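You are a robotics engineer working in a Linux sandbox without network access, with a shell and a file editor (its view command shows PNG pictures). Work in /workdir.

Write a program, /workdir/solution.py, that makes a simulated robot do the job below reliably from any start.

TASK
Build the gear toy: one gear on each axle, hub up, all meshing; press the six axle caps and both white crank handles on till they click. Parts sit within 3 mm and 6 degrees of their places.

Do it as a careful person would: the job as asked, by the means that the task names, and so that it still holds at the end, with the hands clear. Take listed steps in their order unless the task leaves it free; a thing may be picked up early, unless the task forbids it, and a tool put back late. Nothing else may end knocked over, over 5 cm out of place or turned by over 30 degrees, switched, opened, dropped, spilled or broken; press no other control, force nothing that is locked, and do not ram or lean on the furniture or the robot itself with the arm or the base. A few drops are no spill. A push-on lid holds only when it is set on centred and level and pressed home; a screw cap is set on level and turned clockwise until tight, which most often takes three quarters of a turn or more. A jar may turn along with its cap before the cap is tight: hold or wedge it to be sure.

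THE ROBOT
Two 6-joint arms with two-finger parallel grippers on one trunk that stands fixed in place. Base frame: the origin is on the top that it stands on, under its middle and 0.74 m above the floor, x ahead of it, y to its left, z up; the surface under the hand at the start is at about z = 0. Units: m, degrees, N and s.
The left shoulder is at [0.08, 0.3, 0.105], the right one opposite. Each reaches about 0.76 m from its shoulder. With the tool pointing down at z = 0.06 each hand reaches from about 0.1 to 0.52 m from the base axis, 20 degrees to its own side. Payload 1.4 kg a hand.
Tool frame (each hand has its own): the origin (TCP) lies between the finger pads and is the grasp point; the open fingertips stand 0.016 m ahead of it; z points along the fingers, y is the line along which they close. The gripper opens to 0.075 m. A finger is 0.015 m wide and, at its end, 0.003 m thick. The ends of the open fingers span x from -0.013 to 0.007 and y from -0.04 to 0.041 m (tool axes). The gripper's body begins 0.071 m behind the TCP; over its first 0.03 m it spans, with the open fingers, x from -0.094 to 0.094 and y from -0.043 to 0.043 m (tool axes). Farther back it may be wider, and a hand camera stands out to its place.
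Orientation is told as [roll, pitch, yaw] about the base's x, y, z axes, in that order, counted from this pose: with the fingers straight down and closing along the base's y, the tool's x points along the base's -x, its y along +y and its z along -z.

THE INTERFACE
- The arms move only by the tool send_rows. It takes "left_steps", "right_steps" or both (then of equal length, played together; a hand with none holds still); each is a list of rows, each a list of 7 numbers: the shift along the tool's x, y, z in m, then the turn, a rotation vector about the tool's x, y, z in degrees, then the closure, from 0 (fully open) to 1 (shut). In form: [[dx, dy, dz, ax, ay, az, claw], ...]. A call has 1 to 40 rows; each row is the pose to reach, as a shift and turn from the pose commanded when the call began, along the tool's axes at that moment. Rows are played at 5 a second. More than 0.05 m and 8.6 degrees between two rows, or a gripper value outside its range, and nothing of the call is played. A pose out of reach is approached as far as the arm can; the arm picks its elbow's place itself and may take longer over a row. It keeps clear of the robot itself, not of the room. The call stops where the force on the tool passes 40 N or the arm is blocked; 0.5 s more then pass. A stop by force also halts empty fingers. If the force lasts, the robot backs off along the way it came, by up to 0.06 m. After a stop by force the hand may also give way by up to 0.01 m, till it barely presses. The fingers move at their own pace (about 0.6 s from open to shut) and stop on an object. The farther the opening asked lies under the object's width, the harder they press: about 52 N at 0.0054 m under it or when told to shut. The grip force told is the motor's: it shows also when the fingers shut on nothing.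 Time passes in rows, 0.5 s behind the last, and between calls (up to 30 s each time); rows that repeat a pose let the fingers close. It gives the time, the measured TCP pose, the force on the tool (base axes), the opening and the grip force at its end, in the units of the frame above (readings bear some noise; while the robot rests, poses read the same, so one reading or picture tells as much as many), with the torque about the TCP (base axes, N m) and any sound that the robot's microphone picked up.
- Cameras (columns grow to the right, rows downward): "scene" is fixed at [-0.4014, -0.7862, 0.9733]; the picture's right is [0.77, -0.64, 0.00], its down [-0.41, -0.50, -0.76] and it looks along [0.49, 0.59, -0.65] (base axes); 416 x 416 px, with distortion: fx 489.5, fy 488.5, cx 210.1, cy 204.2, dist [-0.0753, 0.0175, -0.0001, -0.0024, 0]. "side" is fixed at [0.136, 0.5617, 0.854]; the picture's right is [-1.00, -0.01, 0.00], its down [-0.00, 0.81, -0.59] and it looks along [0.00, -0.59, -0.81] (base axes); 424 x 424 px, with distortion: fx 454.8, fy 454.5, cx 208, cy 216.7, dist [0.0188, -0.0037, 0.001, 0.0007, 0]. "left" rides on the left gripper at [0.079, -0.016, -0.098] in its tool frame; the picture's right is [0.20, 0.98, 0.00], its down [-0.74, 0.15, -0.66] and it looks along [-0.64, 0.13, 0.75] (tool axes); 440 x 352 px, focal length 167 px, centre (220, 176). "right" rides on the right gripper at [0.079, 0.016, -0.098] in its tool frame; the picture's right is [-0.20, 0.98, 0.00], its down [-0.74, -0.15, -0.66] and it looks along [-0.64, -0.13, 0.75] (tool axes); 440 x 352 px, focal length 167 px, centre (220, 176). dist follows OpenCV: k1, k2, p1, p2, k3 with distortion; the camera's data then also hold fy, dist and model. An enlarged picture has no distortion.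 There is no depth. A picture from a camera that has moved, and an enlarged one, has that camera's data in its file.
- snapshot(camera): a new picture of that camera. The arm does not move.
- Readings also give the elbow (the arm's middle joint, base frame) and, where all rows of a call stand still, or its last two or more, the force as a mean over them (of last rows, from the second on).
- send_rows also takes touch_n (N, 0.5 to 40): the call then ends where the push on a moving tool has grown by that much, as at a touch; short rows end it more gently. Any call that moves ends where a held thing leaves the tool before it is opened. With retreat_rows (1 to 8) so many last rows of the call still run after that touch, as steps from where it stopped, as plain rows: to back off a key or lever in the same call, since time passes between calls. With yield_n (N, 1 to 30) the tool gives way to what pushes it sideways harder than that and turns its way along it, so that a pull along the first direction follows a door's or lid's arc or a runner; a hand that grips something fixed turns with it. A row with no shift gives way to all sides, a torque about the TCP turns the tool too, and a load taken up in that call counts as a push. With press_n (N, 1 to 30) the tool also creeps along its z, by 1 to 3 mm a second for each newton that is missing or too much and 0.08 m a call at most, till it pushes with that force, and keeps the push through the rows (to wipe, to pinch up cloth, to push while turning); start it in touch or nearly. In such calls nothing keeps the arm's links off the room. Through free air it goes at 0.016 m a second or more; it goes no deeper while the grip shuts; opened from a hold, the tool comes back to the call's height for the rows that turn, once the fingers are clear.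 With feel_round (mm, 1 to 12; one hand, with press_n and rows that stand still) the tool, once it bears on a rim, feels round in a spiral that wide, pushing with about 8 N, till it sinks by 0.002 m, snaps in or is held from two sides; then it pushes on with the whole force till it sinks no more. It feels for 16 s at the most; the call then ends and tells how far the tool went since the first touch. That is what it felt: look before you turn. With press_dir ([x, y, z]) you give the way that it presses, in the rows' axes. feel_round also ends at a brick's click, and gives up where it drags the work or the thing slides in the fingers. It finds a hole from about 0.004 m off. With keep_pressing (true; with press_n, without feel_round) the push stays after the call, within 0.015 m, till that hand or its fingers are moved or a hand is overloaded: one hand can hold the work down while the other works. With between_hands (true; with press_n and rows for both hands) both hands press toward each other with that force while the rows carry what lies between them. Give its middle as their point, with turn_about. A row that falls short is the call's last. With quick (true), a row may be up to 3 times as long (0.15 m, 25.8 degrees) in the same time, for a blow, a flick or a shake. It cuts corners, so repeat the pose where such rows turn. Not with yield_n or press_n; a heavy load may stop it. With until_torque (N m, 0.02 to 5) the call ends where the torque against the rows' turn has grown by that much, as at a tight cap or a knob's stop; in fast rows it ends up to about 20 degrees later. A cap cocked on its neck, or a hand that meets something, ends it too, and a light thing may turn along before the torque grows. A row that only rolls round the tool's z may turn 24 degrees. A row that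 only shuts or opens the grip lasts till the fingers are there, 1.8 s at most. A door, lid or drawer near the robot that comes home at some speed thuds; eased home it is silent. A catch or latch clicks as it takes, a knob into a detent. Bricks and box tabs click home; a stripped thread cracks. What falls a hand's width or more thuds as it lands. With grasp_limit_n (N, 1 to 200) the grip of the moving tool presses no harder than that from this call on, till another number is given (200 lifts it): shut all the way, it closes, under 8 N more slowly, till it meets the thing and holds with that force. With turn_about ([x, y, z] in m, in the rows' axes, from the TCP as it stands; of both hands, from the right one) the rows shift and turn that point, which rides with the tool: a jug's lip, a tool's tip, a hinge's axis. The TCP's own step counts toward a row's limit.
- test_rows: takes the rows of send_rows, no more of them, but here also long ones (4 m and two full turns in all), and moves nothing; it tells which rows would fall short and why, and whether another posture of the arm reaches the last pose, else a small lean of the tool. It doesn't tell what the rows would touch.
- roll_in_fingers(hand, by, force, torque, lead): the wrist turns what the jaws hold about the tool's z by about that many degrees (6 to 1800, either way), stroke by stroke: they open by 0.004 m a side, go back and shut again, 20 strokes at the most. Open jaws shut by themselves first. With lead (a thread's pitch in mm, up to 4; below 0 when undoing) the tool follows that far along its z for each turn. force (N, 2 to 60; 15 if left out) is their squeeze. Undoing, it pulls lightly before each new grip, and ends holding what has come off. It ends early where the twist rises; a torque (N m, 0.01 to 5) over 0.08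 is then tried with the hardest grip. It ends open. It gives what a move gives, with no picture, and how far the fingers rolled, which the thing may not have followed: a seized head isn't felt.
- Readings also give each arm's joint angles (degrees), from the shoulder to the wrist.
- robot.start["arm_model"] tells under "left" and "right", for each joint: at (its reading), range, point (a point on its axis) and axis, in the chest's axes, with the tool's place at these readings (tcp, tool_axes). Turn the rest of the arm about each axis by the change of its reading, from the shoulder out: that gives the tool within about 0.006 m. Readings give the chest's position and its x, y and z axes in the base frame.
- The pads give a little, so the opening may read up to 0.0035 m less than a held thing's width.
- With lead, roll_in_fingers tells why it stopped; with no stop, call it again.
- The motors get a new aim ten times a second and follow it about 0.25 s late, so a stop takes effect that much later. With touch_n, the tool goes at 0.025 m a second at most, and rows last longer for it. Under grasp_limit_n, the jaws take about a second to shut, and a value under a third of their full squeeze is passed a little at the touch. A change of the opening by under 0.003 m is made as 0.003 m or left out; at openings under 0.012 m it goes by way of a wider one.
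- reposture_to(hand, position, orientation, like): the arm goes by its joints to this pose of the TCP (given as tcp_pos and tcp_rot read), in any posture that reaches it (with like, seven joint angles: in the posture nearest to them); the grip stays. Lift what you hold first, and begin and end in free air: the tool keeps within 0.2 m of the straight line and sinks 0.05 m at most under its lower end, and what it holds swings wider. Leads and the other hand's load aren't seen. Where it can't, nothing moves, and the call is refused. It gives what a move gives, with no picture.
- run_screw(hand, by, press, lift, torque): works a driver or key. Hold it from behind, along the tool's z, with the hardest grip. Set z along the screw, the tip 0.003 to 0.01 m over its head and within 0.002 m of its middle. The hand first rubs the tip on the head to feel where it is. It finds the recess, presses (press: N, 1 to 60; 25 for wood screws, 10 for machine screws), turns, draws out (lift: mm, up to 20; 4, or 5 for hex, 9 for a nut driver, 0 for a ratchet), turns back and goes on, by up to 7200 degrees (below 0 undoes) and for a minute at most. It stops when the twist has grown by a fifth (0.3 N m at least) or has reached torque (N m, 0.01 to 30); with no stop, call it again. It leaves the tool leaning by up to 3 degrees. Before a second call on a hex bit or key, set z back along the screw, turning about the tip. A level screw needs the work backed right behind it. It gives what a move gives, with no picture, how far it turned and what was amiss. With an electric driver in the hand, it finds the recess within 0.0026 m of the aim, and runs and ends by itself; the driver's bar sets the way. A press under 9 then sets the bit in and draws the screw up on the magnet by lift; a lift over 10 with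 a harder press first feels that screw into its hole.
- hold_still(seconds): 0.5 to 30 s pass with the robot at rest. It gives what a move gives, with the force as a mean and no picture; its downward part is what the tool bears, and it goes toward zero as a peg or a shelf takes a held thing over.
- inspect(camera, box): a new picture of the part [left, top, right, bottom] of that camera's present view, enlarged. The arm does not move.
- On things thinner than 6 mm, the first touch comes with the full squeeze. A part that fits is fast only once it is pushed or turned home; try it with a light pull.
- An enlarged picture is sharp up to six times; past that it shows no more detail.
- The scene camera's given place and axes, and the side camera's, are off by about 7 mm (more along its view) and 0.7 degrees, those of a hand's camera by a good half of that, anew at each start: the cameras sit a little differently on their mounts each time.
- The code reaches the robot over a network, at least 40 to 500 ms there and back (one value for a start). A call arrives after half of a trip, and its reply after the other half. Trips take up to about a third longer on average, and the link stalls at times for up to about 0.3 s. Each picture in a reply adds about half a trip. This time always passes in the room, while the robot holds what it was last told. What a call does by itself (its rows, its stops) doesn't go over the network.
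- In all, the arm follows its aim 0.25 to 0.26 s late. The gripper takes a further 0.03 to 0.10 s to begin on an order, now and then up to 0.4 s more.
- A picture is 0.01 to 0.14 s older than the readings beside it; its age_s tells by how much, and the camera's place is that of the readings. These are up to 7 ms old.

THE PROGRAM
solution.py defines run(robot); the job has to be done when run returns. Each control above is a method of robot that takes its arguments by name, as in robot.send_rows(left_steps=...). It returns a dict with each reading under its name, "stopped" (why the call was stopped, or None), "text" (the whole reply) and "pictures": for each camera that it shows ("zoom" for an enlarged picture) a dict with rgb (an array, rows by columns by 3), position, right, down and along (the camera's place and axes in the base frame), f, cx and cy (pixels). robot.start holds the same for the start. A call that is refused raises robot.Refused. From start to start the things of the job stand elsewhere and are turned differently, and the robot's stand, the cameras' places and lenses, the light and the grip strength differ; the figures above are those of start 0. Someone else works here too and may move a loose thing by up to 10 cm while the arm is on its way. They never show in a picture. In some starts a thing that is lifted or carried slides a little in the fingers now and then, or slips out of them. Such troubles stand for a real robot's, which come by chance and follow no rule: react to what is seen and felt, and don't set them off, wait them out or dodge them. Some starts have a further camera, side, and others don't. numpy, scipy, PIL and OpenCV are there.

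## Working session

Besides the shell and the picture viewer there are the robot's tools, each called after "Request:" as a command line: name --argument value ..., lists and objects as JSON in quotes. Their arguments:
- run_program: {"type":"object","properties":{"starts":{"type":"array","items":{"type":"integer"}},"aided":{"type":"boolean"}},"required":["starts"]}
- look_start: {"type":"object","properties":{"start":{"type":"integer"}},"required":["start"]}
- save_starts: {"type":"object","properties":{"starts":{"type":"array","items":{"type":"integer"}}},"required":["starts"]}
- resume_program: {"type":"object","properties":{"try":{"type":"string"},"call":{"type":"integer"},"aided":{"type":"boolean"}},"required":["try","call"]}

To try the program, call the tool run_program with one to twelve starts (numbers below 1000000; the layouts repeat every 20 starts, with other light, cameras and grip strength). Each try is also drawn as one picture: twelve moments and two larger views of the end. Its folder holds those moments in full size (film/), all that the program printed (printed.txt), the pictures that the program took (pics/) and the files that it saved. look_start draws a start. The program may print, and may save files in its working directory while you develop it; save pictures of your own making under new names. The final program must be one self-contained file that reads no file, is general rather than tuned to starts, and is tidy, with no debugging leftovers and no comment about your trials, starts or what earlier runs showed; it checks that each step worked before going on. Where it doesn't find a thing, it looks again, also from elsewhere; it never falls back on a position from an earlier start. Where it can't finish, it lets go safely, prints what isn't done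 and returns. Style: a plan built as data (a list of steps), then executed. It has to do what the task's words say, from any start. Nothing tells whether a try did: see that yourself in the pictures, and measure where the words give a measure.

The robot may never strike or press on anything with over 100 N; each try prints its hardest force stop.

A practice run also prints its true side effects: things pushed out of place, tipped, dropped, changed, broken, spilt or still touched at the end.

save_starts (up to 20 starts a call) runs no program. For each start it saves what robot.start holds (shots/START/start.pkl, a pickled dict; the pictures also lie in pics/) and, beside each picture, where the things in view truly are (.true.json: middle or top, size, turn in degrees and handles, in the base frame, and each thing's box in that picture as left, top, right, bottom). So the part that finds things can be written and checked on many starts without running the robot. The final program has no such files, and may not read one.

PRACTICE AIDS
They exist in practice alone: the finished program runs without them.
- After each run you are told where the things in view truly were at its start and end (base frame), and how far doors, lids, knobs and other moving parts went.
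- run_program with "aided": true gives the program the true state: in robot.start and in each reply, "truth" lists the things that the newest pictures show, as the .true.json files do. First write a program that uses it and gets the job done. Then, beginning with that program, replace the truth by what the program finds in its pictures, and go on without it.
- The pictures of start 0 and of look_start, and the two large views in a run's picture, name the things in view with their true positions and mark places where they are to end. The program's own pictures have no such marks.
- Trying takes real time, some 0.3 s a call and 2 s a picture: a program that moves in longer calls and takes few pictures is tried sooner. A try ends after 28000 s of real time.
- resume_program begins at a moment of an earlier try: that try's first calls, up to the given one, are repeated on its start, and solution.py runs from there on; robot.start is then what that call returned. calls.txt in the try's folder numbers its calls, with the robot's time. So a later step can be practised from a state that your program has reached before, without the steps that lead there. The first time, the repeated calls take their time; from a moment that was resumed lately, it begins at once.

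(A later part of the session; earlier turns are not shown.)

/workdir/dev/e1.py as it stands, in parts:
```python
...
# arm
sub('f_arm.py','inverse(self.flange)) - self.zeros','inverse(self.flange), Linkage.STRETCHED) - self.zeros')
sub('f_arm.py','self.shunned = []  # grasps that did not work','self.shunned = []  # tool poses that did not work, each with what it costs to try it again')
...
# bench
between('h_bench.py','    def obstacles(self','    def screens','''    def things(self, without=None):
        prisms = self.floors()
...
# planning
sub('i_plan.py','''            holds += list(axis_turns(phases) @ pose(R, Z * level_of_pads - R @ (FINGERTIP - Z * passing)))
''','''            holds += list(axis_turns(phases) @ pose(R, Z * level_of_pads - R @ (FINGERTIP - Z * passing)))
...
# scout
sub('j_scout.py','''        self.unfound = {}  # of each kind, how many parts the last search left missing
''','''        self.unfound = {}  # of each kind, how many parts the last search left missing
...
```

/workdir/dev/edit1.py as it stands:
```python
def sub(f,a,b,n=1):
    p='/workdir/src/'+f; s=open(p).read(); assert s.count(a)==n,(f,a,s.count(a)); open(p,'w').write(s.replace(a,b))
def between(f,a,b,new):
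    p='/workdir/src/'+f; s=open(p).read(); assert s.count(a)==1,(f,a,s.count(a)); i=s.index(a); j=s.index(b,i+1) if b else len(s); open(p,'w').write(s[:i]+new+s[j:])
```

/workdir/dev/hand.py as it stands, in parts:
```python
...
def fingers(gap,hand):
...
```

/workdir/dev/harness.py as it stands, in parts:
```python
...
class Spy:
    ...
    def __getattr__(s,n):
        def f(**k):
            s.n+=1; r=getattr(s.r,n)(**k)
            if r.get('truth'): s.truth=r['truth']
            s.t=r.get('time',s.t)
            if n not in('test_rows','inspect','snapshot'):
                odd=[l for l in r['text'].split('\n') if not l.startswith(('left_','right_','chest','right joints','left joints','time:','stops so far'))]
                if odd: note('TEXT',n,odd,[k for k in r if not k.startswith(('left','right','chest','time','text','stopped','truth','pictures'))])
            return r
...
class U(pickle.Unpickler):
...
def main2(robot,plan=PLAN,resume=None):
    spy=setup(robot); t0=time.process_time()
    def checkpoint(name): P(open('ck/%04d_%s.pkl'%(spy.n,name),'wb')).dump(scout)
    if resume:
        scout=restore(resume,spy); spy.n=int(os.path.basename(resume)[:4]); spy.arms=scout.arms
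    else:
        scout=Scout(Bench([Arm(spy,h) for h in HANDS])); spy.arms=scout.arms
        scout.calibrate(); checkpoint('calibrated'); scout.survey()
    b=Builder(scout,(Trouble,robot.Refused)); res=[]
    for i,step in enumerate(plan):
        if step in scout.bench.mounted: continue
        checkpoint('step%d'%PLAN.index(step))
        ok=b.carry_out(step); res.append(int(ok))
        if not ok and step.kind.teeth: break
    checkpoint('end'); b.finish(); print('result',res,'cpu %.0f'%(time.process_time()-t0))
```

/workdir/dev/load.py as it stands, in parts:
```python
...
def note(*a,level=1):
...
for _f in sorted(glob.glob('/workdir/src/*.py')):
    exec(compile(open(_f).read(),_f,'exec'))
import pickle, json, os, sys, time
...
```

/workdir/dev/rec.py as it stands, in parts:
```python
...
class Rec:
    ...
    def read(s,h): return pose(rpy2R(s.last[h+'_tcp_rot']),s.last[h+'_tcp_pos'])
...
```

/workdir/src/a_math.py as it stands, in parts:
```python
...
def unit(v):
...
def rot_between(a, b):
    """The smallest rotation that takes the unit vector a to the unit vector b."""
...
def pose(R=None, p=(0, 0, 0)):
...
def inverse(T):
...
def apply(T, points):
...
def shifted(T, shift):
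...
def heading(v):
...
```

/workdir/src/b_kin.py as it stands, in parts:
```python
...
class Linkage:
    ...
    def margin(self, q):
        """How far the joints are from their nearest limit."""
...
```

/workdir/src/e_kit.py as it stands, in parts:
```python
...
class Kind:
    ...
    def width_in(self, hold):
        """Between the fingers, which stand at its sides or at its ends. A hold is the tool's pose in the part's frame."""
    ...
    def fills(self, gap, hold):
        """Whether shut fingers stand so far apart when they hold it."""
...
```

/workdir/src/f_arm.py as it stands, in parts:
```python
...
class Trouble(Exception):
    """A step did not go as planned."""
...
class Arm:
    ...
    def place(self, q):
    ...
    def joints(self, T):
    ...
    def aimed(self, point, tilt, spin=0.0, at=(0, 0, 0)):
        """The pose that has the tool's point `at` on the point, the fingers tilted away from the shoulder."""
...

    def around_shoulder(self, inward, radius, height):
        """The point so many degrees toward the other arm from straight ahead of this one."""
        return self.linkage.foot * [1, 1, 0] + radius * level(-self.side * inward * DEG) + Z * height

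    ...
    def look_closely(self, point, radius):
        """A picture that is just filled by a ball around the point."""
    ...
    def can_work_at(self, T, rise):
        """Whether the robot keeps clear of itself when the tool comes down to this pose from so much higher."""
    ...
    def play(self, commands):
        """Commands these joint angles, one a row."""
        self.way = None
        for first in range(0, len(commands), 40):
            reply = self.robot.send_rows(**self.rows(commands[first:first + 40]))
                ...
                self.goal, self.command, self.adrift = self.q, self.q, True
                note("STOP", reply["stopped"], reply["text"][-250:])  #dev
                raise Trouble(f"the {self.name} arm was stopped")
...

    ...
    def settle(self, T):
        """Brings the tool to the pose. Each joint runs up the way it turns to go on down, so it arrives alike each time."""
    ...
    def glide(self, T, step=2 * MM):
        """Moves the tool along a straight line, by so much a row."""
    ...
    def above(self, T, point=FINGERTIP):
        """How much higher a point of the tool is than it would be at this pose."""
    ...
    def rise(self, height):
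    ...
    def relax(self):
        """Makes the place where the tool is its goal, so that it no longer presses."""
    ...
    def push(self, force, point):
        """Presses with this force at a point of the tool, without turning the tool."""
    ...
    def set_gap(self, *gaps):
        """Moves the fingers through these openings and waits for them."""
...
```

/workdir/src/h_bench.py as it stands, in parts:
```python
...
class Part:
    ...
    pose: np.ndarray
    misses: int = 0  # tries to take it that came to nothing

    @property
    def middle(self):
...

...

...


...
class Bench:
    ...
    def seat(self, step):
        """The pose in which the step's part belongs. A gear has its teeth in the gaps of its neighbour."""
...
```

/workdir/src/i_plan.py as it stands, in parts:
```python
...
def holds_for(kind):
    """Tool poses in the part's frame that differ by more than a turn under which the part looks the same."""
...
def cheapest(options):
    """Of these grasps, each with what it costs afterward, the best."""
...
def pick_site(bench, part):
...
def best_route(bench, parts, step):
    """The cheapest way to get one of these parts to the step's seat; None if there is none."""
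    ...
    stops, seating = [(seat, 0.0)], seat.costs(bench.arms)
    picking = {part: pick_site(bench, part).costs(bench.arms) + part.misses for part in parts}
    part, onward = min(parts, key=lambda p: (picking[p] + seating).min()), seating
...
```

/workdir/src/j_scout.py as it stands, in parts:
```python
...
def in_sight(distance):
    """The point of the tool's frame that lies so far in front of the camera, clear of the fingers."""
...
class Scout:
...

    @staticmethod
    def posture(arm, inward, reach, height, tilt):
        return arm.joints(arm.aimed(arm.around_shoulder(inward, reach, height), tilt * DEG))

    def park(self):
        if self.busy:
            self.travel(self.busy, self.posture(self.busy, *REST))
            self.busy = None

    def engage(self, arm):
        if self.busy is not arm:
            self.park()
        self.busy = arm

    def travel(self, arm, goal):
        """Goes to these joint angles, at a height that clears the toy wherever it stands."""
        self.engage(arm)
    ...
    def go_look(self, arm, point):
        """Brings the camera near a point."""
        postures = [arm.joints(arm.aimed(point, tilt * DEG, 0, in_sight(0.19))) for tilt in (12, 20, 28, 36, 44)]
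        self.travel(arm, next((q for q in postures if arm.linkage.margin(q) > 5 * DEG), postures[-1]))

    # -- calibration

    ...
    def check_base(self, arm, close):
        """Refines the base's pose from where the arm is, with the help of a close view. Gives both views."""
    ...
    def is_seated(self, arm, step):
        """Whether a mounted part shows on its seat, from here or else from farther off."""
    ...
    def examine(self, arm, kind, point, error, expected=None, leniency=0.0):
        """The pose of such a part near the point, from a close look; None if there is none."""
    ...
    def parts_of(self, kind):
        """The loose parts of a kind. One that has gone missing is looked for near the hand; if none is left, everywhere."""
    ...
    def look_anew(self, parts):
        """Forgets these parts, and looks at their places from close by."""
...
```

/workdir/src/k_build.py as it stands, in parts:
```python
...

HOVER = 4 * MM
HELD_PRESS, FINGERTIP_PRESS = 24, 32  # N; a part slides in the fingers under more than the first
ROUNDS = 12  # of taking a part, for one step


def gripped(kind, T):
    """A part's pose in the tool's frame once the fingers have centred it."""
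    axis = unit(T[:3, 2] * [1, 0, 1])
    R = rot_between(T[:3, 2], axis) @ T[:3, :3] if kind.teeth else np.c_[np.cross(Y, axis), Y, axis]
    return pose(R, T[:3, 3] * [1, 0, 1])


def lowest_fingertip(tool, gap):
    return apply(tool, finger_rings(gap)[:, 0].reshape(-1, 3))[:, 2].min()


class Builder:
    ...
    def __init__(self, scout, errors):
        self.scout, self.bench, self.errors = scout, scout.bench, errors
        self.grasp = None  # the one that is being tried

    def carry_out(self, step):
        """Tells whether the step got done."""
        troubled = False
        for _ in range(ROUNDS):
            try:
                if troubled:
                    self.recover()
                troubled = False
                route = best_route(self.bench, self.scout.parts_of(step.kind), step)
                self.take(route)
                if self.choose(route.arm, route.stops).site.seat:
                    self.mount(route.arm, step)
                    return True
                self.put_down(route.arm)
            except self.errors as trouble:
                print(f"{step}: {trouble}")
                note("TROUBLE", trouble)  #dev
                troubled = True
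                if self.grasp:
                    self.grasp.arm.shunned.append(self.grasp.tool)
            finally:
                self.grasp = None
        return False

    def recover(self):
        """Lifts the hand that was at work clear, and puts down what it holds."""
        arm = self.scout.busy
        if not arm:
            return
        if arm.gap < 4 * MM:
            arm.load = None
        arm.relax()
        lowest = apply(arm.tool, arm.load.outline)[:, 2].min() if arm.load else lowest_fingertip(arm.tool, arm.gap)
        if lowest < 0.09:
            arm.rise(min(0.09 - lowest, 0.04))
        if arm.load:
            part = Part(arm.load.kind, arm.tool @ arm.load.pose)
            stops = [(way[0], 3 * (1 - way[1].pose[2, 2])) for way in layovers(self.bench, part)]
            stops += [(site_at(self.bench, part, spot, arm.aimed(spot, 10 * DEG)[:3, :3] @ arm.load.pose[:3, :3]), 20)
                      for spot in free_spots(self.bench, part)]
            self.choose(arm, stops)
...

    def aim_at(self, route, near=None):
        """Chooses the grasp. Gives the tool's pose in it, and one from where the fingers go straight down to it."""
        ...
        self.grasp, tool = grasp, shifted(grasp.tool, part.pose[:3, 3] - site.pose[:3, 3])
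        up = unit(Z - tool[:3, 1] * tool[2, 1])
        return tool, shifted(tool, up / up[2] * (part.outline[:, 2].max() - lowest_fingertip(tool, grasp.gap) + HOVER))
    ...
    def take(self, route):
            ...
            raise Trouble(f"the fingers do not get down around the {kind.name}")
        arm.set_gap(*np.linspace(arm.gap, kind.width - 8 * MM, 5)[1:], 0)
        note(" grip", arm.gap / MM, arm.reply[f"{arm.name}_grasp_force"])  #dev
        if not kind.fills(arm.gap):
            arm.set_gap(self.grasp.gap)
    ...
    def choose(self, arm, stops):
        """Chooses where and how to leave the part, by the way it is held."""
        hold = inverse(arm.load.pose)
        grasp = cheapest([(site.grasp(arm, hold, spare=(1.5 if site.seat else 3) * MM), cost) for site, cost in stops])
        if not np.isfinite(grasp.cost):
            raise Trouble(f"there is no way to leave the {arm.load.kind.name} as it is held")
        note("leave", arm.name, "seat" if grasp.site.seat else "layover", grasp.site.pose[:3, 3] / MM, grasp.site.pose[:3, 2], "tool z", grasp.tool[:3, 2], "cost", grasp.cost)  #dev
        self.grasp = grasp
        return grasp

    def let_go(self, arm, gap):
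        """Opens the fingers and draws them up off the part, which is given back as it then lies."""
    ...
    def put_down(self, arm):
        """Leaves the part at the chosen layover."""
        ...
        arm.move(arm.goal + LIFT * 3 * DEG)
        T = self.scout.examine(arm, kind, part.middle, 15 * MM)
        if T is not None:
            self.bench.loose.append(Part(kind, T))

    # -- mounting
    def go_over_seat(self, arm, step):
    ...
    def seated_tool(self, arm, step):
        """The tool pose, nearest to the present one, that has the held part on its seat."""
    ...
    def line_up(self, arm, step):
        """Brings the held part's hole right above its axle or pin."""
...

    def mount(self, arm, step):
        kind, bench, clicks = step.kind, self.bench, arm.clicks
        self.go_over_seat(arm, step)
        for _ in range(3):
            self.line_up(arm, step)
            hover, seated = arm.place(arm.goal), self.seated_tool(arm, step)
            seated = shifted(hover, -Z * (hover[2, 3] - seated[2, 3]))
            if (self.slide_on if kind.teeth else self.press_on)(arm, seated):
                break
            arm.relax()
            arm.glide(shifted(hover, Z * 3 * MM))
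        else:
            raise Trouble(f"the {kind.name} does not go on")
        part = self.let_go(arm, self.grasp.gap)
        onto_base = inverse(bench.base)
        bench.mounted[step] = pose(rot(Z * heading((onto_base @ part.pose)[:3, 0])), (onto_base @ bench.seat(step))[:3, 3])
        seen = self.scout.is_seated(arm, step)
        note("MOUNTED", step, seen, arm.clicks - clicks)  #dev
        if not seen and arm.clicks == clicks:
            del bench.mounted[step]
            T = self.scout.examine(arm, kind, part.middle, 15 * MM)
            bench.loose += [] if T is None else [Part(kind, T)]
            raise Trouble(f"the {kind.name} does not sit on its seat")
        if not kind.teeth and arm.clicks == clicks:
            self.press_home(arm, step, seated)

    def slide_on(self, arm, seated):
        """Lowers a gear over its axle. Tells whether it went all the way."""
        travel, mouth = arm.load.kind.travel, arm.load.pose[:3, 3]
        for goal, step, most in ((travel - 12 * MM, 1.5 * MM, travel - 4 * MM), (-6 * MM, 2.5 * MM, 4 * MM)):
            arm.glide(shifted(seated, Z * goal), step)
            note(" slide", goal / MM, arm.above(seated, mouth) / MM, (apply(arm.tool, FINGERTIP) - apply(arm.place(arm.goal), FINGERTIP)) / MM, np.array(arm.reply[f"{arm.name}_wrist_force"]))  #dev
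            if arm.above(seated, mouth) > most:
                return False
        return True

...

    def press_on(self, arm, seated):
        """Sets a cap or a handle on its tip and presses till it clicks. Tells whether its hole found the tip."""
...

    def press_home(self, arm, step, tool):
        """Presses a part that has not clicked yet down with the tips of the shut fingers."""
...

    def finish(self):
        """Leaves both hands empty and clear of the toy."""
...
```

```bash
cd /workdir/dev; cat > e2.py <<'E'
from edit1 import *
sub('h_bench.py','    misses: int = 0  # tries to take it that came to nothing\n','    tries: int = 0  # how often a hand has come for it in vain\n')
sub('i_plan.py','+ part.misses','+ part.tries')
sub('f_arm.py','''    def around_shoulder(self''','''    def least_tilted(self, point, tilts, at):
        """Of the poses that aimed gives for these tilts, the first that is well within reach."""
        poses = [self.aimed(point, tilt * DEG, 0, at) for tilt in tilts]
        return next((T for T in poses if self.linkage.margin(self.joints(T)) > 7 * DEG), poses[-1])

    def around_shoulder(self''')
between('j_scout.py','        postures = [arm.joints(arm.aimed(point, tilt * DEG, 0, in_sight(0.19)))','    # -- calibration','''        self.travel(arm, arm.joints(arm.least_tilted(point, range(12, 45, 8), in_sight(0.19))))

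''')
between('k_build.py','HOVER = 4','def lowest_fingertip','''HOVER = 4 * MM
HELD_PRESS, FINGERTIP_PRESS = 24, 32  # N; a part slides in the fingers under more than the first
ROUNDS = 24  # of taking a part, for one step
FAILED_COST, REFUSED_COST = 8, 30  # of a grasp that went wrong, and of one that the robot cannot take up


def gripped(kind, T):
    """A part's pose in the tool's frame once the fingers have centred it."""
    by_its_ends = abs(T[1, 2]) > 0.7
    axis, across = (Y * np.sign(T[1, 2]), X) if by_its_ends else (unit(T[:3, 2] * [1, 0, 1]), Y)
    R = rot_between(T[:3, 2], axis) @ T[:3, :3] if kind.teeth else np.c_[np.cross(across, axis), across, axis]
    return pose(R, kind.middle(T) * [1, 0, 1] - axis * kind.height / 2)


''')
between('k_build.py','        self.grasp = None  # the one','        lowest = apply(arm.tool, arm.load.outline)','''        self.grasp = None  # the one that is being tried
        self.clicks = 0  # as many as the hand had heard before it set the latest part on

    def carry_out(self, step):
        """Tells whether the step got done."""
        troubled = False
        for _ in range(ROUNDS):
            try:
                if troubled:
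                    self.recover()
                troubled = False
                if step not in self.bench.mounted:
                    parts = self.scout.parts_of(step.kind)
                    if not parts:
                        print(f"No {step.kind.name} is to be seen.")
                        break
                    self.advance(step, parts)
                if step in self.bench.mounted:
                    self.confirm(step)
                    return True
            except self.errors as trouble:
                say(f"{step}: {trouble}")
                troubled = True
                if self.grasp:
                    self.grasp.arm.shunned.append((self.grasp.tool, FAILED_COST))
            finally:
                self.grasp = None
        self.bench.mounted.pop(step, None)
        return False

    def advance(self, step, parts):
        """Takes one of the parts to the step's seat, or to a layover on the way there."""
        route = best_route(self.bench, parts, step)
        if route is None or route.part.tries > 2:
            return self.scout.look_anew([route.part] if route else parts)
        route.part.tries += 1
        self.take(route)
        if self.choose(route.arm, route.stops).site.seat:
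            self.mount(route.arm, step)
        else:
            self.put_down(route.arm)

    def recover(self):
        """Lifts the hand that was at work clear, and puts down what it holds."""
        arm = self.scout.busy
        if not arm:
            return
        with contextlib.suppress(Trouble):
            arm.relax()
        if arm.gap < 4 * MM:
            arm.load = None
''')
between('k_build.py','    def aim_at(self','        up = unit(Z','''    def adopt(self, arm, options):
        """Settles on the cheapest grasp that the robot can take up. options lists grasps, each with the cost thereafter."""
        self.scout.engage(arm)
        self.grasp = None
        for _ in range(8):
            grasp = cheapest(options())
            if not np.isfinite(grasp.cost):
                break
            if arm.can_work_at(grasp.tool, grasp.site.rise):
                self.grasp = grasp
                return grasp
            arm.shunned.append((grasp.tool, REFUSED_COST))
        raise Trouble(f"the {arm.name} hand finds no way to go on")

    def aim_at(self, route, near=None):
        """Chooses the grasp. Gives the tool's pose in it, and one from where the fingers go straight down to it."""
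        part, site = route.part, pick_site(self.bench, route.part)
        holds = [(hold, cost) for hold, cost in zip(holds_for(part.kind), route.onward) if np.isfinite(cost)]
        grasp = self.adopt(route.arm, lambda: [(site.grasp(route.arm, hold, near), cost) for hold, cost in holds])
        tool = shifted(grasp.tool, part.pose[:3, 3] - site.pose[:3, 3])
''')
sub('k_build.py','''        arm.set_gap(*np.linspace(arm.gap, kind.width - 8 * MM, 5)[1:], 0)''','''        hold = inverse(part.pose) @ tool
        arm.set_gap(*np.linspace(arm.gap, kind.width_in(hold) - 8 * MM, 5)[1:], 0)''')
sub('k_build.py','if not kind.fills(arm.gap):','if not kind.fills(arm.gap, hold):')
between('k_build.py','        grasp = cheapest([(site.grasp(arm, hold, spare','        note("leave"','''        grasp = self.adopt(arm, lambda: [(site.grasp(arm, hold, spare=(1.5 if site.seat else 3) * MM), cost) for site, cost in stops])
''')
sub('k_build.py','''grasp.cost)  #dev
        self.grasp = grasp
        return grasp

    def let_go''','''grasp.cost)  #dev
        return grasp

    def let_go''')
sub('k_build.py','''        part = Part(arm.load.kind, arm.tool @ arm.load.pose)
        arm.relax()
''','''        part = Part(arm.load.kind, arm.tool @ arm.load.pose)
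        with contextlib.suppress(Trouble):
            arm.relax()
''')
sub('k_build.py','''        T = self.scout.examine(arm, kind, part.middle, 15 * MM)
        if T is not None:
            self.bench.loose.append(Part(kind, T))
''','''        T = self.scout.examine(arm, kind, part.middle, 15 * MM, part)
        if T is not None:
            self.bench.loose.append(Part(kind, T))
''')
between('k_build.py','    def mount(self','    def slide_on','''    def mount(self, arm, step):
        kind, bench, self.clicks = step.kind, self.bench, arm.clicks
        self.go_over_seat(arm, step)
        for _ in range(3):
            self.line_up(arm, step)
            hover, seated = arm.place(arm.goal), self.seated_tool(arm, step)
            seated = shifted(hover, -Z * (hover[2, 3] - seated[2, 3]))
            if (self.slide_on if kind.teeth else self.press_on)(arm, seated):
                break
            arm.relax()
            arm.glide(shifted(hover, Z * 3 * MM))
        else:
            raise Trouble(f"the {kind.name} does not go on")
        onto_base = inverse(bench.base)
        yaw = heading((onto_base @ arm.tool @ arm.load.pose)[:3, 0])
        bench.mounted[step] = pose(rot(Z * yaw), (onto_base @ bench.seat(step))[:3, 3])
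        self.let_go(arm, self.grasp.gap)

    def confirm(self, step):
        """Makes sure of a part that was set on: a gear has to show on its seat, the others have to have clicked."""
        arm, kind = self.scout.busy, step.kind
        note("MOUNTED", step, arm.clicks - self.clicks)  #dev
        for _ in range(3):
            if not kind.teeth and arm.clicks > self.clicks:
                return
            if not self.scout.is_seated(arm, step):
                del self.bench.mounted[step]
                raise Trouble(f"the {kind.name} does not sit on its seat")
            if kind.teeth:
                return
            self.press_home(arm, step)
        if arm.clicks == self.clicks:
            print(f"{step}: it is pressed down, but no click was heard.")

''')
between('k_build.py','    @staticmethod\n    def press(','    def press_on','''    @staticmethod
    def press(arm, point, forces):
        """Presses down at a point of the tool with one force after another. Tells whether there was a click.

        A slanted wrist is too weak to press straight down; it also leans along its fingers.
        """
        clicks, slant = arm.clicks, arm.tool[:3, 2] * [1, 1, 0]
        way = unit(slant) * np.clip(1.7 * (np.linalg.norm(slant) - 0.45), 0, 0.45) - Z
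        with contextlib.suppress(Trouble):
            for force in forces:
                if arm.clicks == clicks and arm.above(arm.place(arm.goal), point) > -20 * MM:
                    arm.push(way * force, point)
                    note(" press", force, (apply(arm.tool, point) - apply(arm.place(arm.goal), point)) / MM, np.array(arm.reply[f"{arm.name}_wrist_force"]), arm.clicks - clicks)  #dev
        return arm.clicks > clicks

''')
between('k_build.py','    def press_home(','    def finish','''    def press_home(self, arm, step):
        """Presses a part that has not clicked yet down with the edge of the shut fingers."""
        top = apply(self.bench.base @ self.bench.mounted[step], Z * step.kind.height)
        edge = FINGERTIP + X * FINGERTIP_HALF_WIDTH * 0.8
        tool = arm.least_tilted(top, range(8, 50, 5), edge)
        self.scout.travel(arm, arm.joints(shifted(tool, Z * 15 * MM)))
        arm.set_gap(0)
        for _ in range(2):
            arm.settle(shifted(tool, Z * 6 * MM))
            self.scout.check_base(arm, arm.look_closely(top, 25 * MM))
            top = apply(self.bench.base @ self.bench.mounted[step], Z * step.kind.height)
            tool = shifted(tool, top - apply(tool, edge))
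        arm.glide(tool, 1.0 * MM)
        self.press(arm, edge, range(2, FINGERTIP_PRESS + 1, 2))
        arm.relax()
        arm.rise(15 * MM)
        arm.set_gap(step.kind.width + 8 * MM)

''')
sub('k_build.py','''                say(f"{step}: {trouble}")
''','''                print(f"{step}: {trouble}")  #final
                note("TROUBLE", step, trouble)  #dev
''')
E
python e2.py; python - <<'E'
s=open('/workdir/dev/load.py').read()
s=s.replace("exec(compile(open(_f).read(),_f,'exec'))","exec(compile(''.join('\\n' if l.rstrip().endswith('#final') else l for l in open(_f)),_f,'exec'))")
open('/workdir/dev/load.py','w').write(s)
s=open('/workdir/dev/harness.py').read()
s=s.replace("""    checkpoint('end'); b.finish(); print('result',res,'cpu %.0f'%(time.process_time()-t0))""","""    checkpoint('end'); b.finish(); print('result',''.join(map(str,res)),'troubles',sum('TROUBLE' in l for l in load.LOG),'cpu %.0f'%(time.process_time()-t0))""")
s=s.replace("note('TEXT',n,odd,","note('TEXT',n,[o[:200] for o in odd],")
open('/workdir/dev/harness.py','w').write(s)
E
sed -i 's/reply\["text"\]\[-250:\])  #dev/reply["text"][-250:].replace("\\n", "|") if not reply["stopped"] else "")  #dev/' ../src/f_arm.py; python -c "from load import *"; sed -n '/def recover/,/def adopt/p' ../src/k_build.py
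```

```text
    def recover(self):
        """Lifts the hand that was at work clear, and puts down what it holds."""
        arm = self.scout.busy
        if not arm:
            return
        with contextlib.suppress(Trouble):
            arm.relax()
        if arm.gap < 4 * MM:
            arm.load = None
        lowest = apply(arm.tool, arm.load.outline)[:, 2].min() if arm.load else lowest_fingertip(arm.tool, arm.gap)
        if lowest < 0.09:
            arm.rise(min(0.09 - lowest, 0.04))
        if arm.load:
            part = Part(arm.load.kind, arm.tool @ arm.load.pose)
            stops = [(way[0], 3 * (1 - way[1].pose[2, 2])) for way in layovers(self.bench, part)]
            stops += [(site_at(self.bench, part, spot, arm.aimed(spot, 10 * DEG)[:3, :3] @ arm.load.pose[:3, :3]), 20)
                      for spot in free_spots(self.bench, part)]
            self.choose(arm, stops)
            self.put_down(arm)

    # -- taking and leaving

    def adopt(self, arm, options):
```

```bash
cd /workdir; wc -l src/*.py; cat solution.py; cat dev/load.py; cat dev/harness.py
```

```text
    98 src/a_math.py
    68 src/b_kin.py
   132 src/c_shapes.py
   293 src/d_vision.py
   148 src/e_kit.py
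   250 src/f_arm.py
   146 src/g_find.py
   153 src/h_bench.py
   202 src/i_plan.py
   344 src/j_scout.py
   364 src/k_build.py
  2198 total
import sys; sys.path.insert(0,'/workdir/dev')
from harness import *
def run(robot): main(robot)
import glob
LEVEL=[1]; LOG=[]
def note(*a,level=1):
    s=' '.join(np.array2string(x,precision=2,suppress_small=True,max_line_width=200) if isinstance(x,np.ndarray) else '%.2f'%x if isinstance(x,(float,np.floating)) else str(x) for x in a)
    LOG.append(s)
    if NOTEFILE: open(NOTEFILE[0],'a').write(NOTEFILE[1]()+' '+s+'\n')
    elif level<=LEVEL[0]: print(s)
NOTEFILE=[]
def keep(*a,**k): pass
for _f in sorted(glob.glob('/workdir/src/*.py')):
    exec(compile(''.join('\n' if l.rstrip().endswith('#final') else l for l in open(_f)),_f,'exec'))
import pickle, json, os, sys, time
np.set_printoptions(precision=4,suppress=True,linewidth=170)
def start_of(s): return pickle.load(open(f'/workdir/shots/{s}/start.pkl','rb'))
"""dev harness: notes, checkpoints, kept fits"""
import load
from load import *
import traceback
class Spy:
    def __init__(s,robot): s.r=robot; s.start=robot.start; s.Refused=robot.Refused; s.truth=robot.start.get('truth'); s.n=0; s.t=robot.start['time']
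    def __getattr__(s,n):
        def f(**k):
            s.n+=1; r=getattr(s.r,n)(**k)
            if r.get('truth'): s.truth=r['truth']
            s.t=r.get('time',s.t)
            if n not in('test_rows','inspect','snapshot'):
                odd=[l for l in r['text'].split('\n') if not l.startswith(('left_','right_','chest','right joints','left joints','time:','stops so far'))]
                if odd: note('TEXT',n,[o[:200] for o in odd],[k for k in r if not k.startswith(('left','right','chest','time','text','stopped','truth','pictures'))])
            return r
        return f
KINDS=GEARS+[CAP,HANDLE]
class P(pickle.Pickler):
    def persistent_id(s,o):
        if isinstance(o,Spy): return 'robot'
        if isinstance(o,Kind): return str(KINDS.index(o))
class U(pickle.Unpickler):
    def persistent_load(s,k): return s.robot if k=='robot' else KINDS[int(k)]
def restore(path,robot=None):
    u=U(open(path,'rb')); u.robot=robot; return u.load()
def setup(robot):
    spy=Spy(robot); load.NOTEFILE[:]=['notes.txt',lambda:'%4d %5.0f'%(spy.n,spy.t)]
    os.makedirs('kept',exist_ok=True); os.makedirs('ck',exist_ok=True); cnt=[0]
    def keep(tag,views,shape,T):
        cnt[0]+=1; k=[i for i,x in enumerate(KINDS) if x.shape is shape]
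        d=dict(views=[dict(png=cv2.imencode('.png',v.rgb,[cv2.IMWRITE_PNG_COMPRESSION,1])[1],f=v.f,cx=v.centre[0]+.5,cy=v.centre[1]+.5,camera=v.camera,covered=cv2.imencode('.png',v.covered)[1]) for v in views],kind=k[0] if k else None,shape=None if k else shape,T=T,truth=spy.truth,
               arms=[(a.tool,a.gap,a.load and a.load.pose) for a in spy.arms])
        pickle.dump(d,open('kept/%04d_%s.pkl'%(spy.n,tag),'wb'))
    load.keep=keep
    return spy
def main(*a,**k):
    try: main2(*a,**k)
    except Exception as e:
        open('crash.txt','w').write(traceback.format_exc()); print('CRASH',repr(e)[:200],[f'{os.path.basename(f.filename)}:{f.lineno}' for f in traceback.extract_tb(e.__traceback__)[-4:]])
def main2(robot,plan=PLAN,resume=None):
    spy=setup(robot); t0=time.process_time()
    def checkpoint(name): P(open('ck/%04d_%s.pkl'%(spy.n,name),'wb')).dump(scout)
    if resume:
        scout=restore(resume,spy); spy.n=int(os.path.basename(resume)[:4]); spy.arms=scout.arms
    else:
        scout=Scout(Bench([Arm(spy,h) for h in HANDS])); spy.arms=scout.arms
        scout.calibrate(); checkpoint('calibrated'); scout.survey()
    b=Builder(scout,(Trouble,robot.Refused)); res=[]
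    for i,step in enumerate(plan):
        if step in scout.bench.mounted: continue
        checkpoint('step%d'%PLAN.index(step))
        ok=b.carry_out(step); res.append(int(ok))
        if not ok and step.kind.teeth: break
    checkpoint('end'); b.finish(); print('result',''.join(map(str,res)),'troubles',sum('TROUBLE' in l for l in load.LOG),'cpu %.0f'%(time.process_time()-t0))
```

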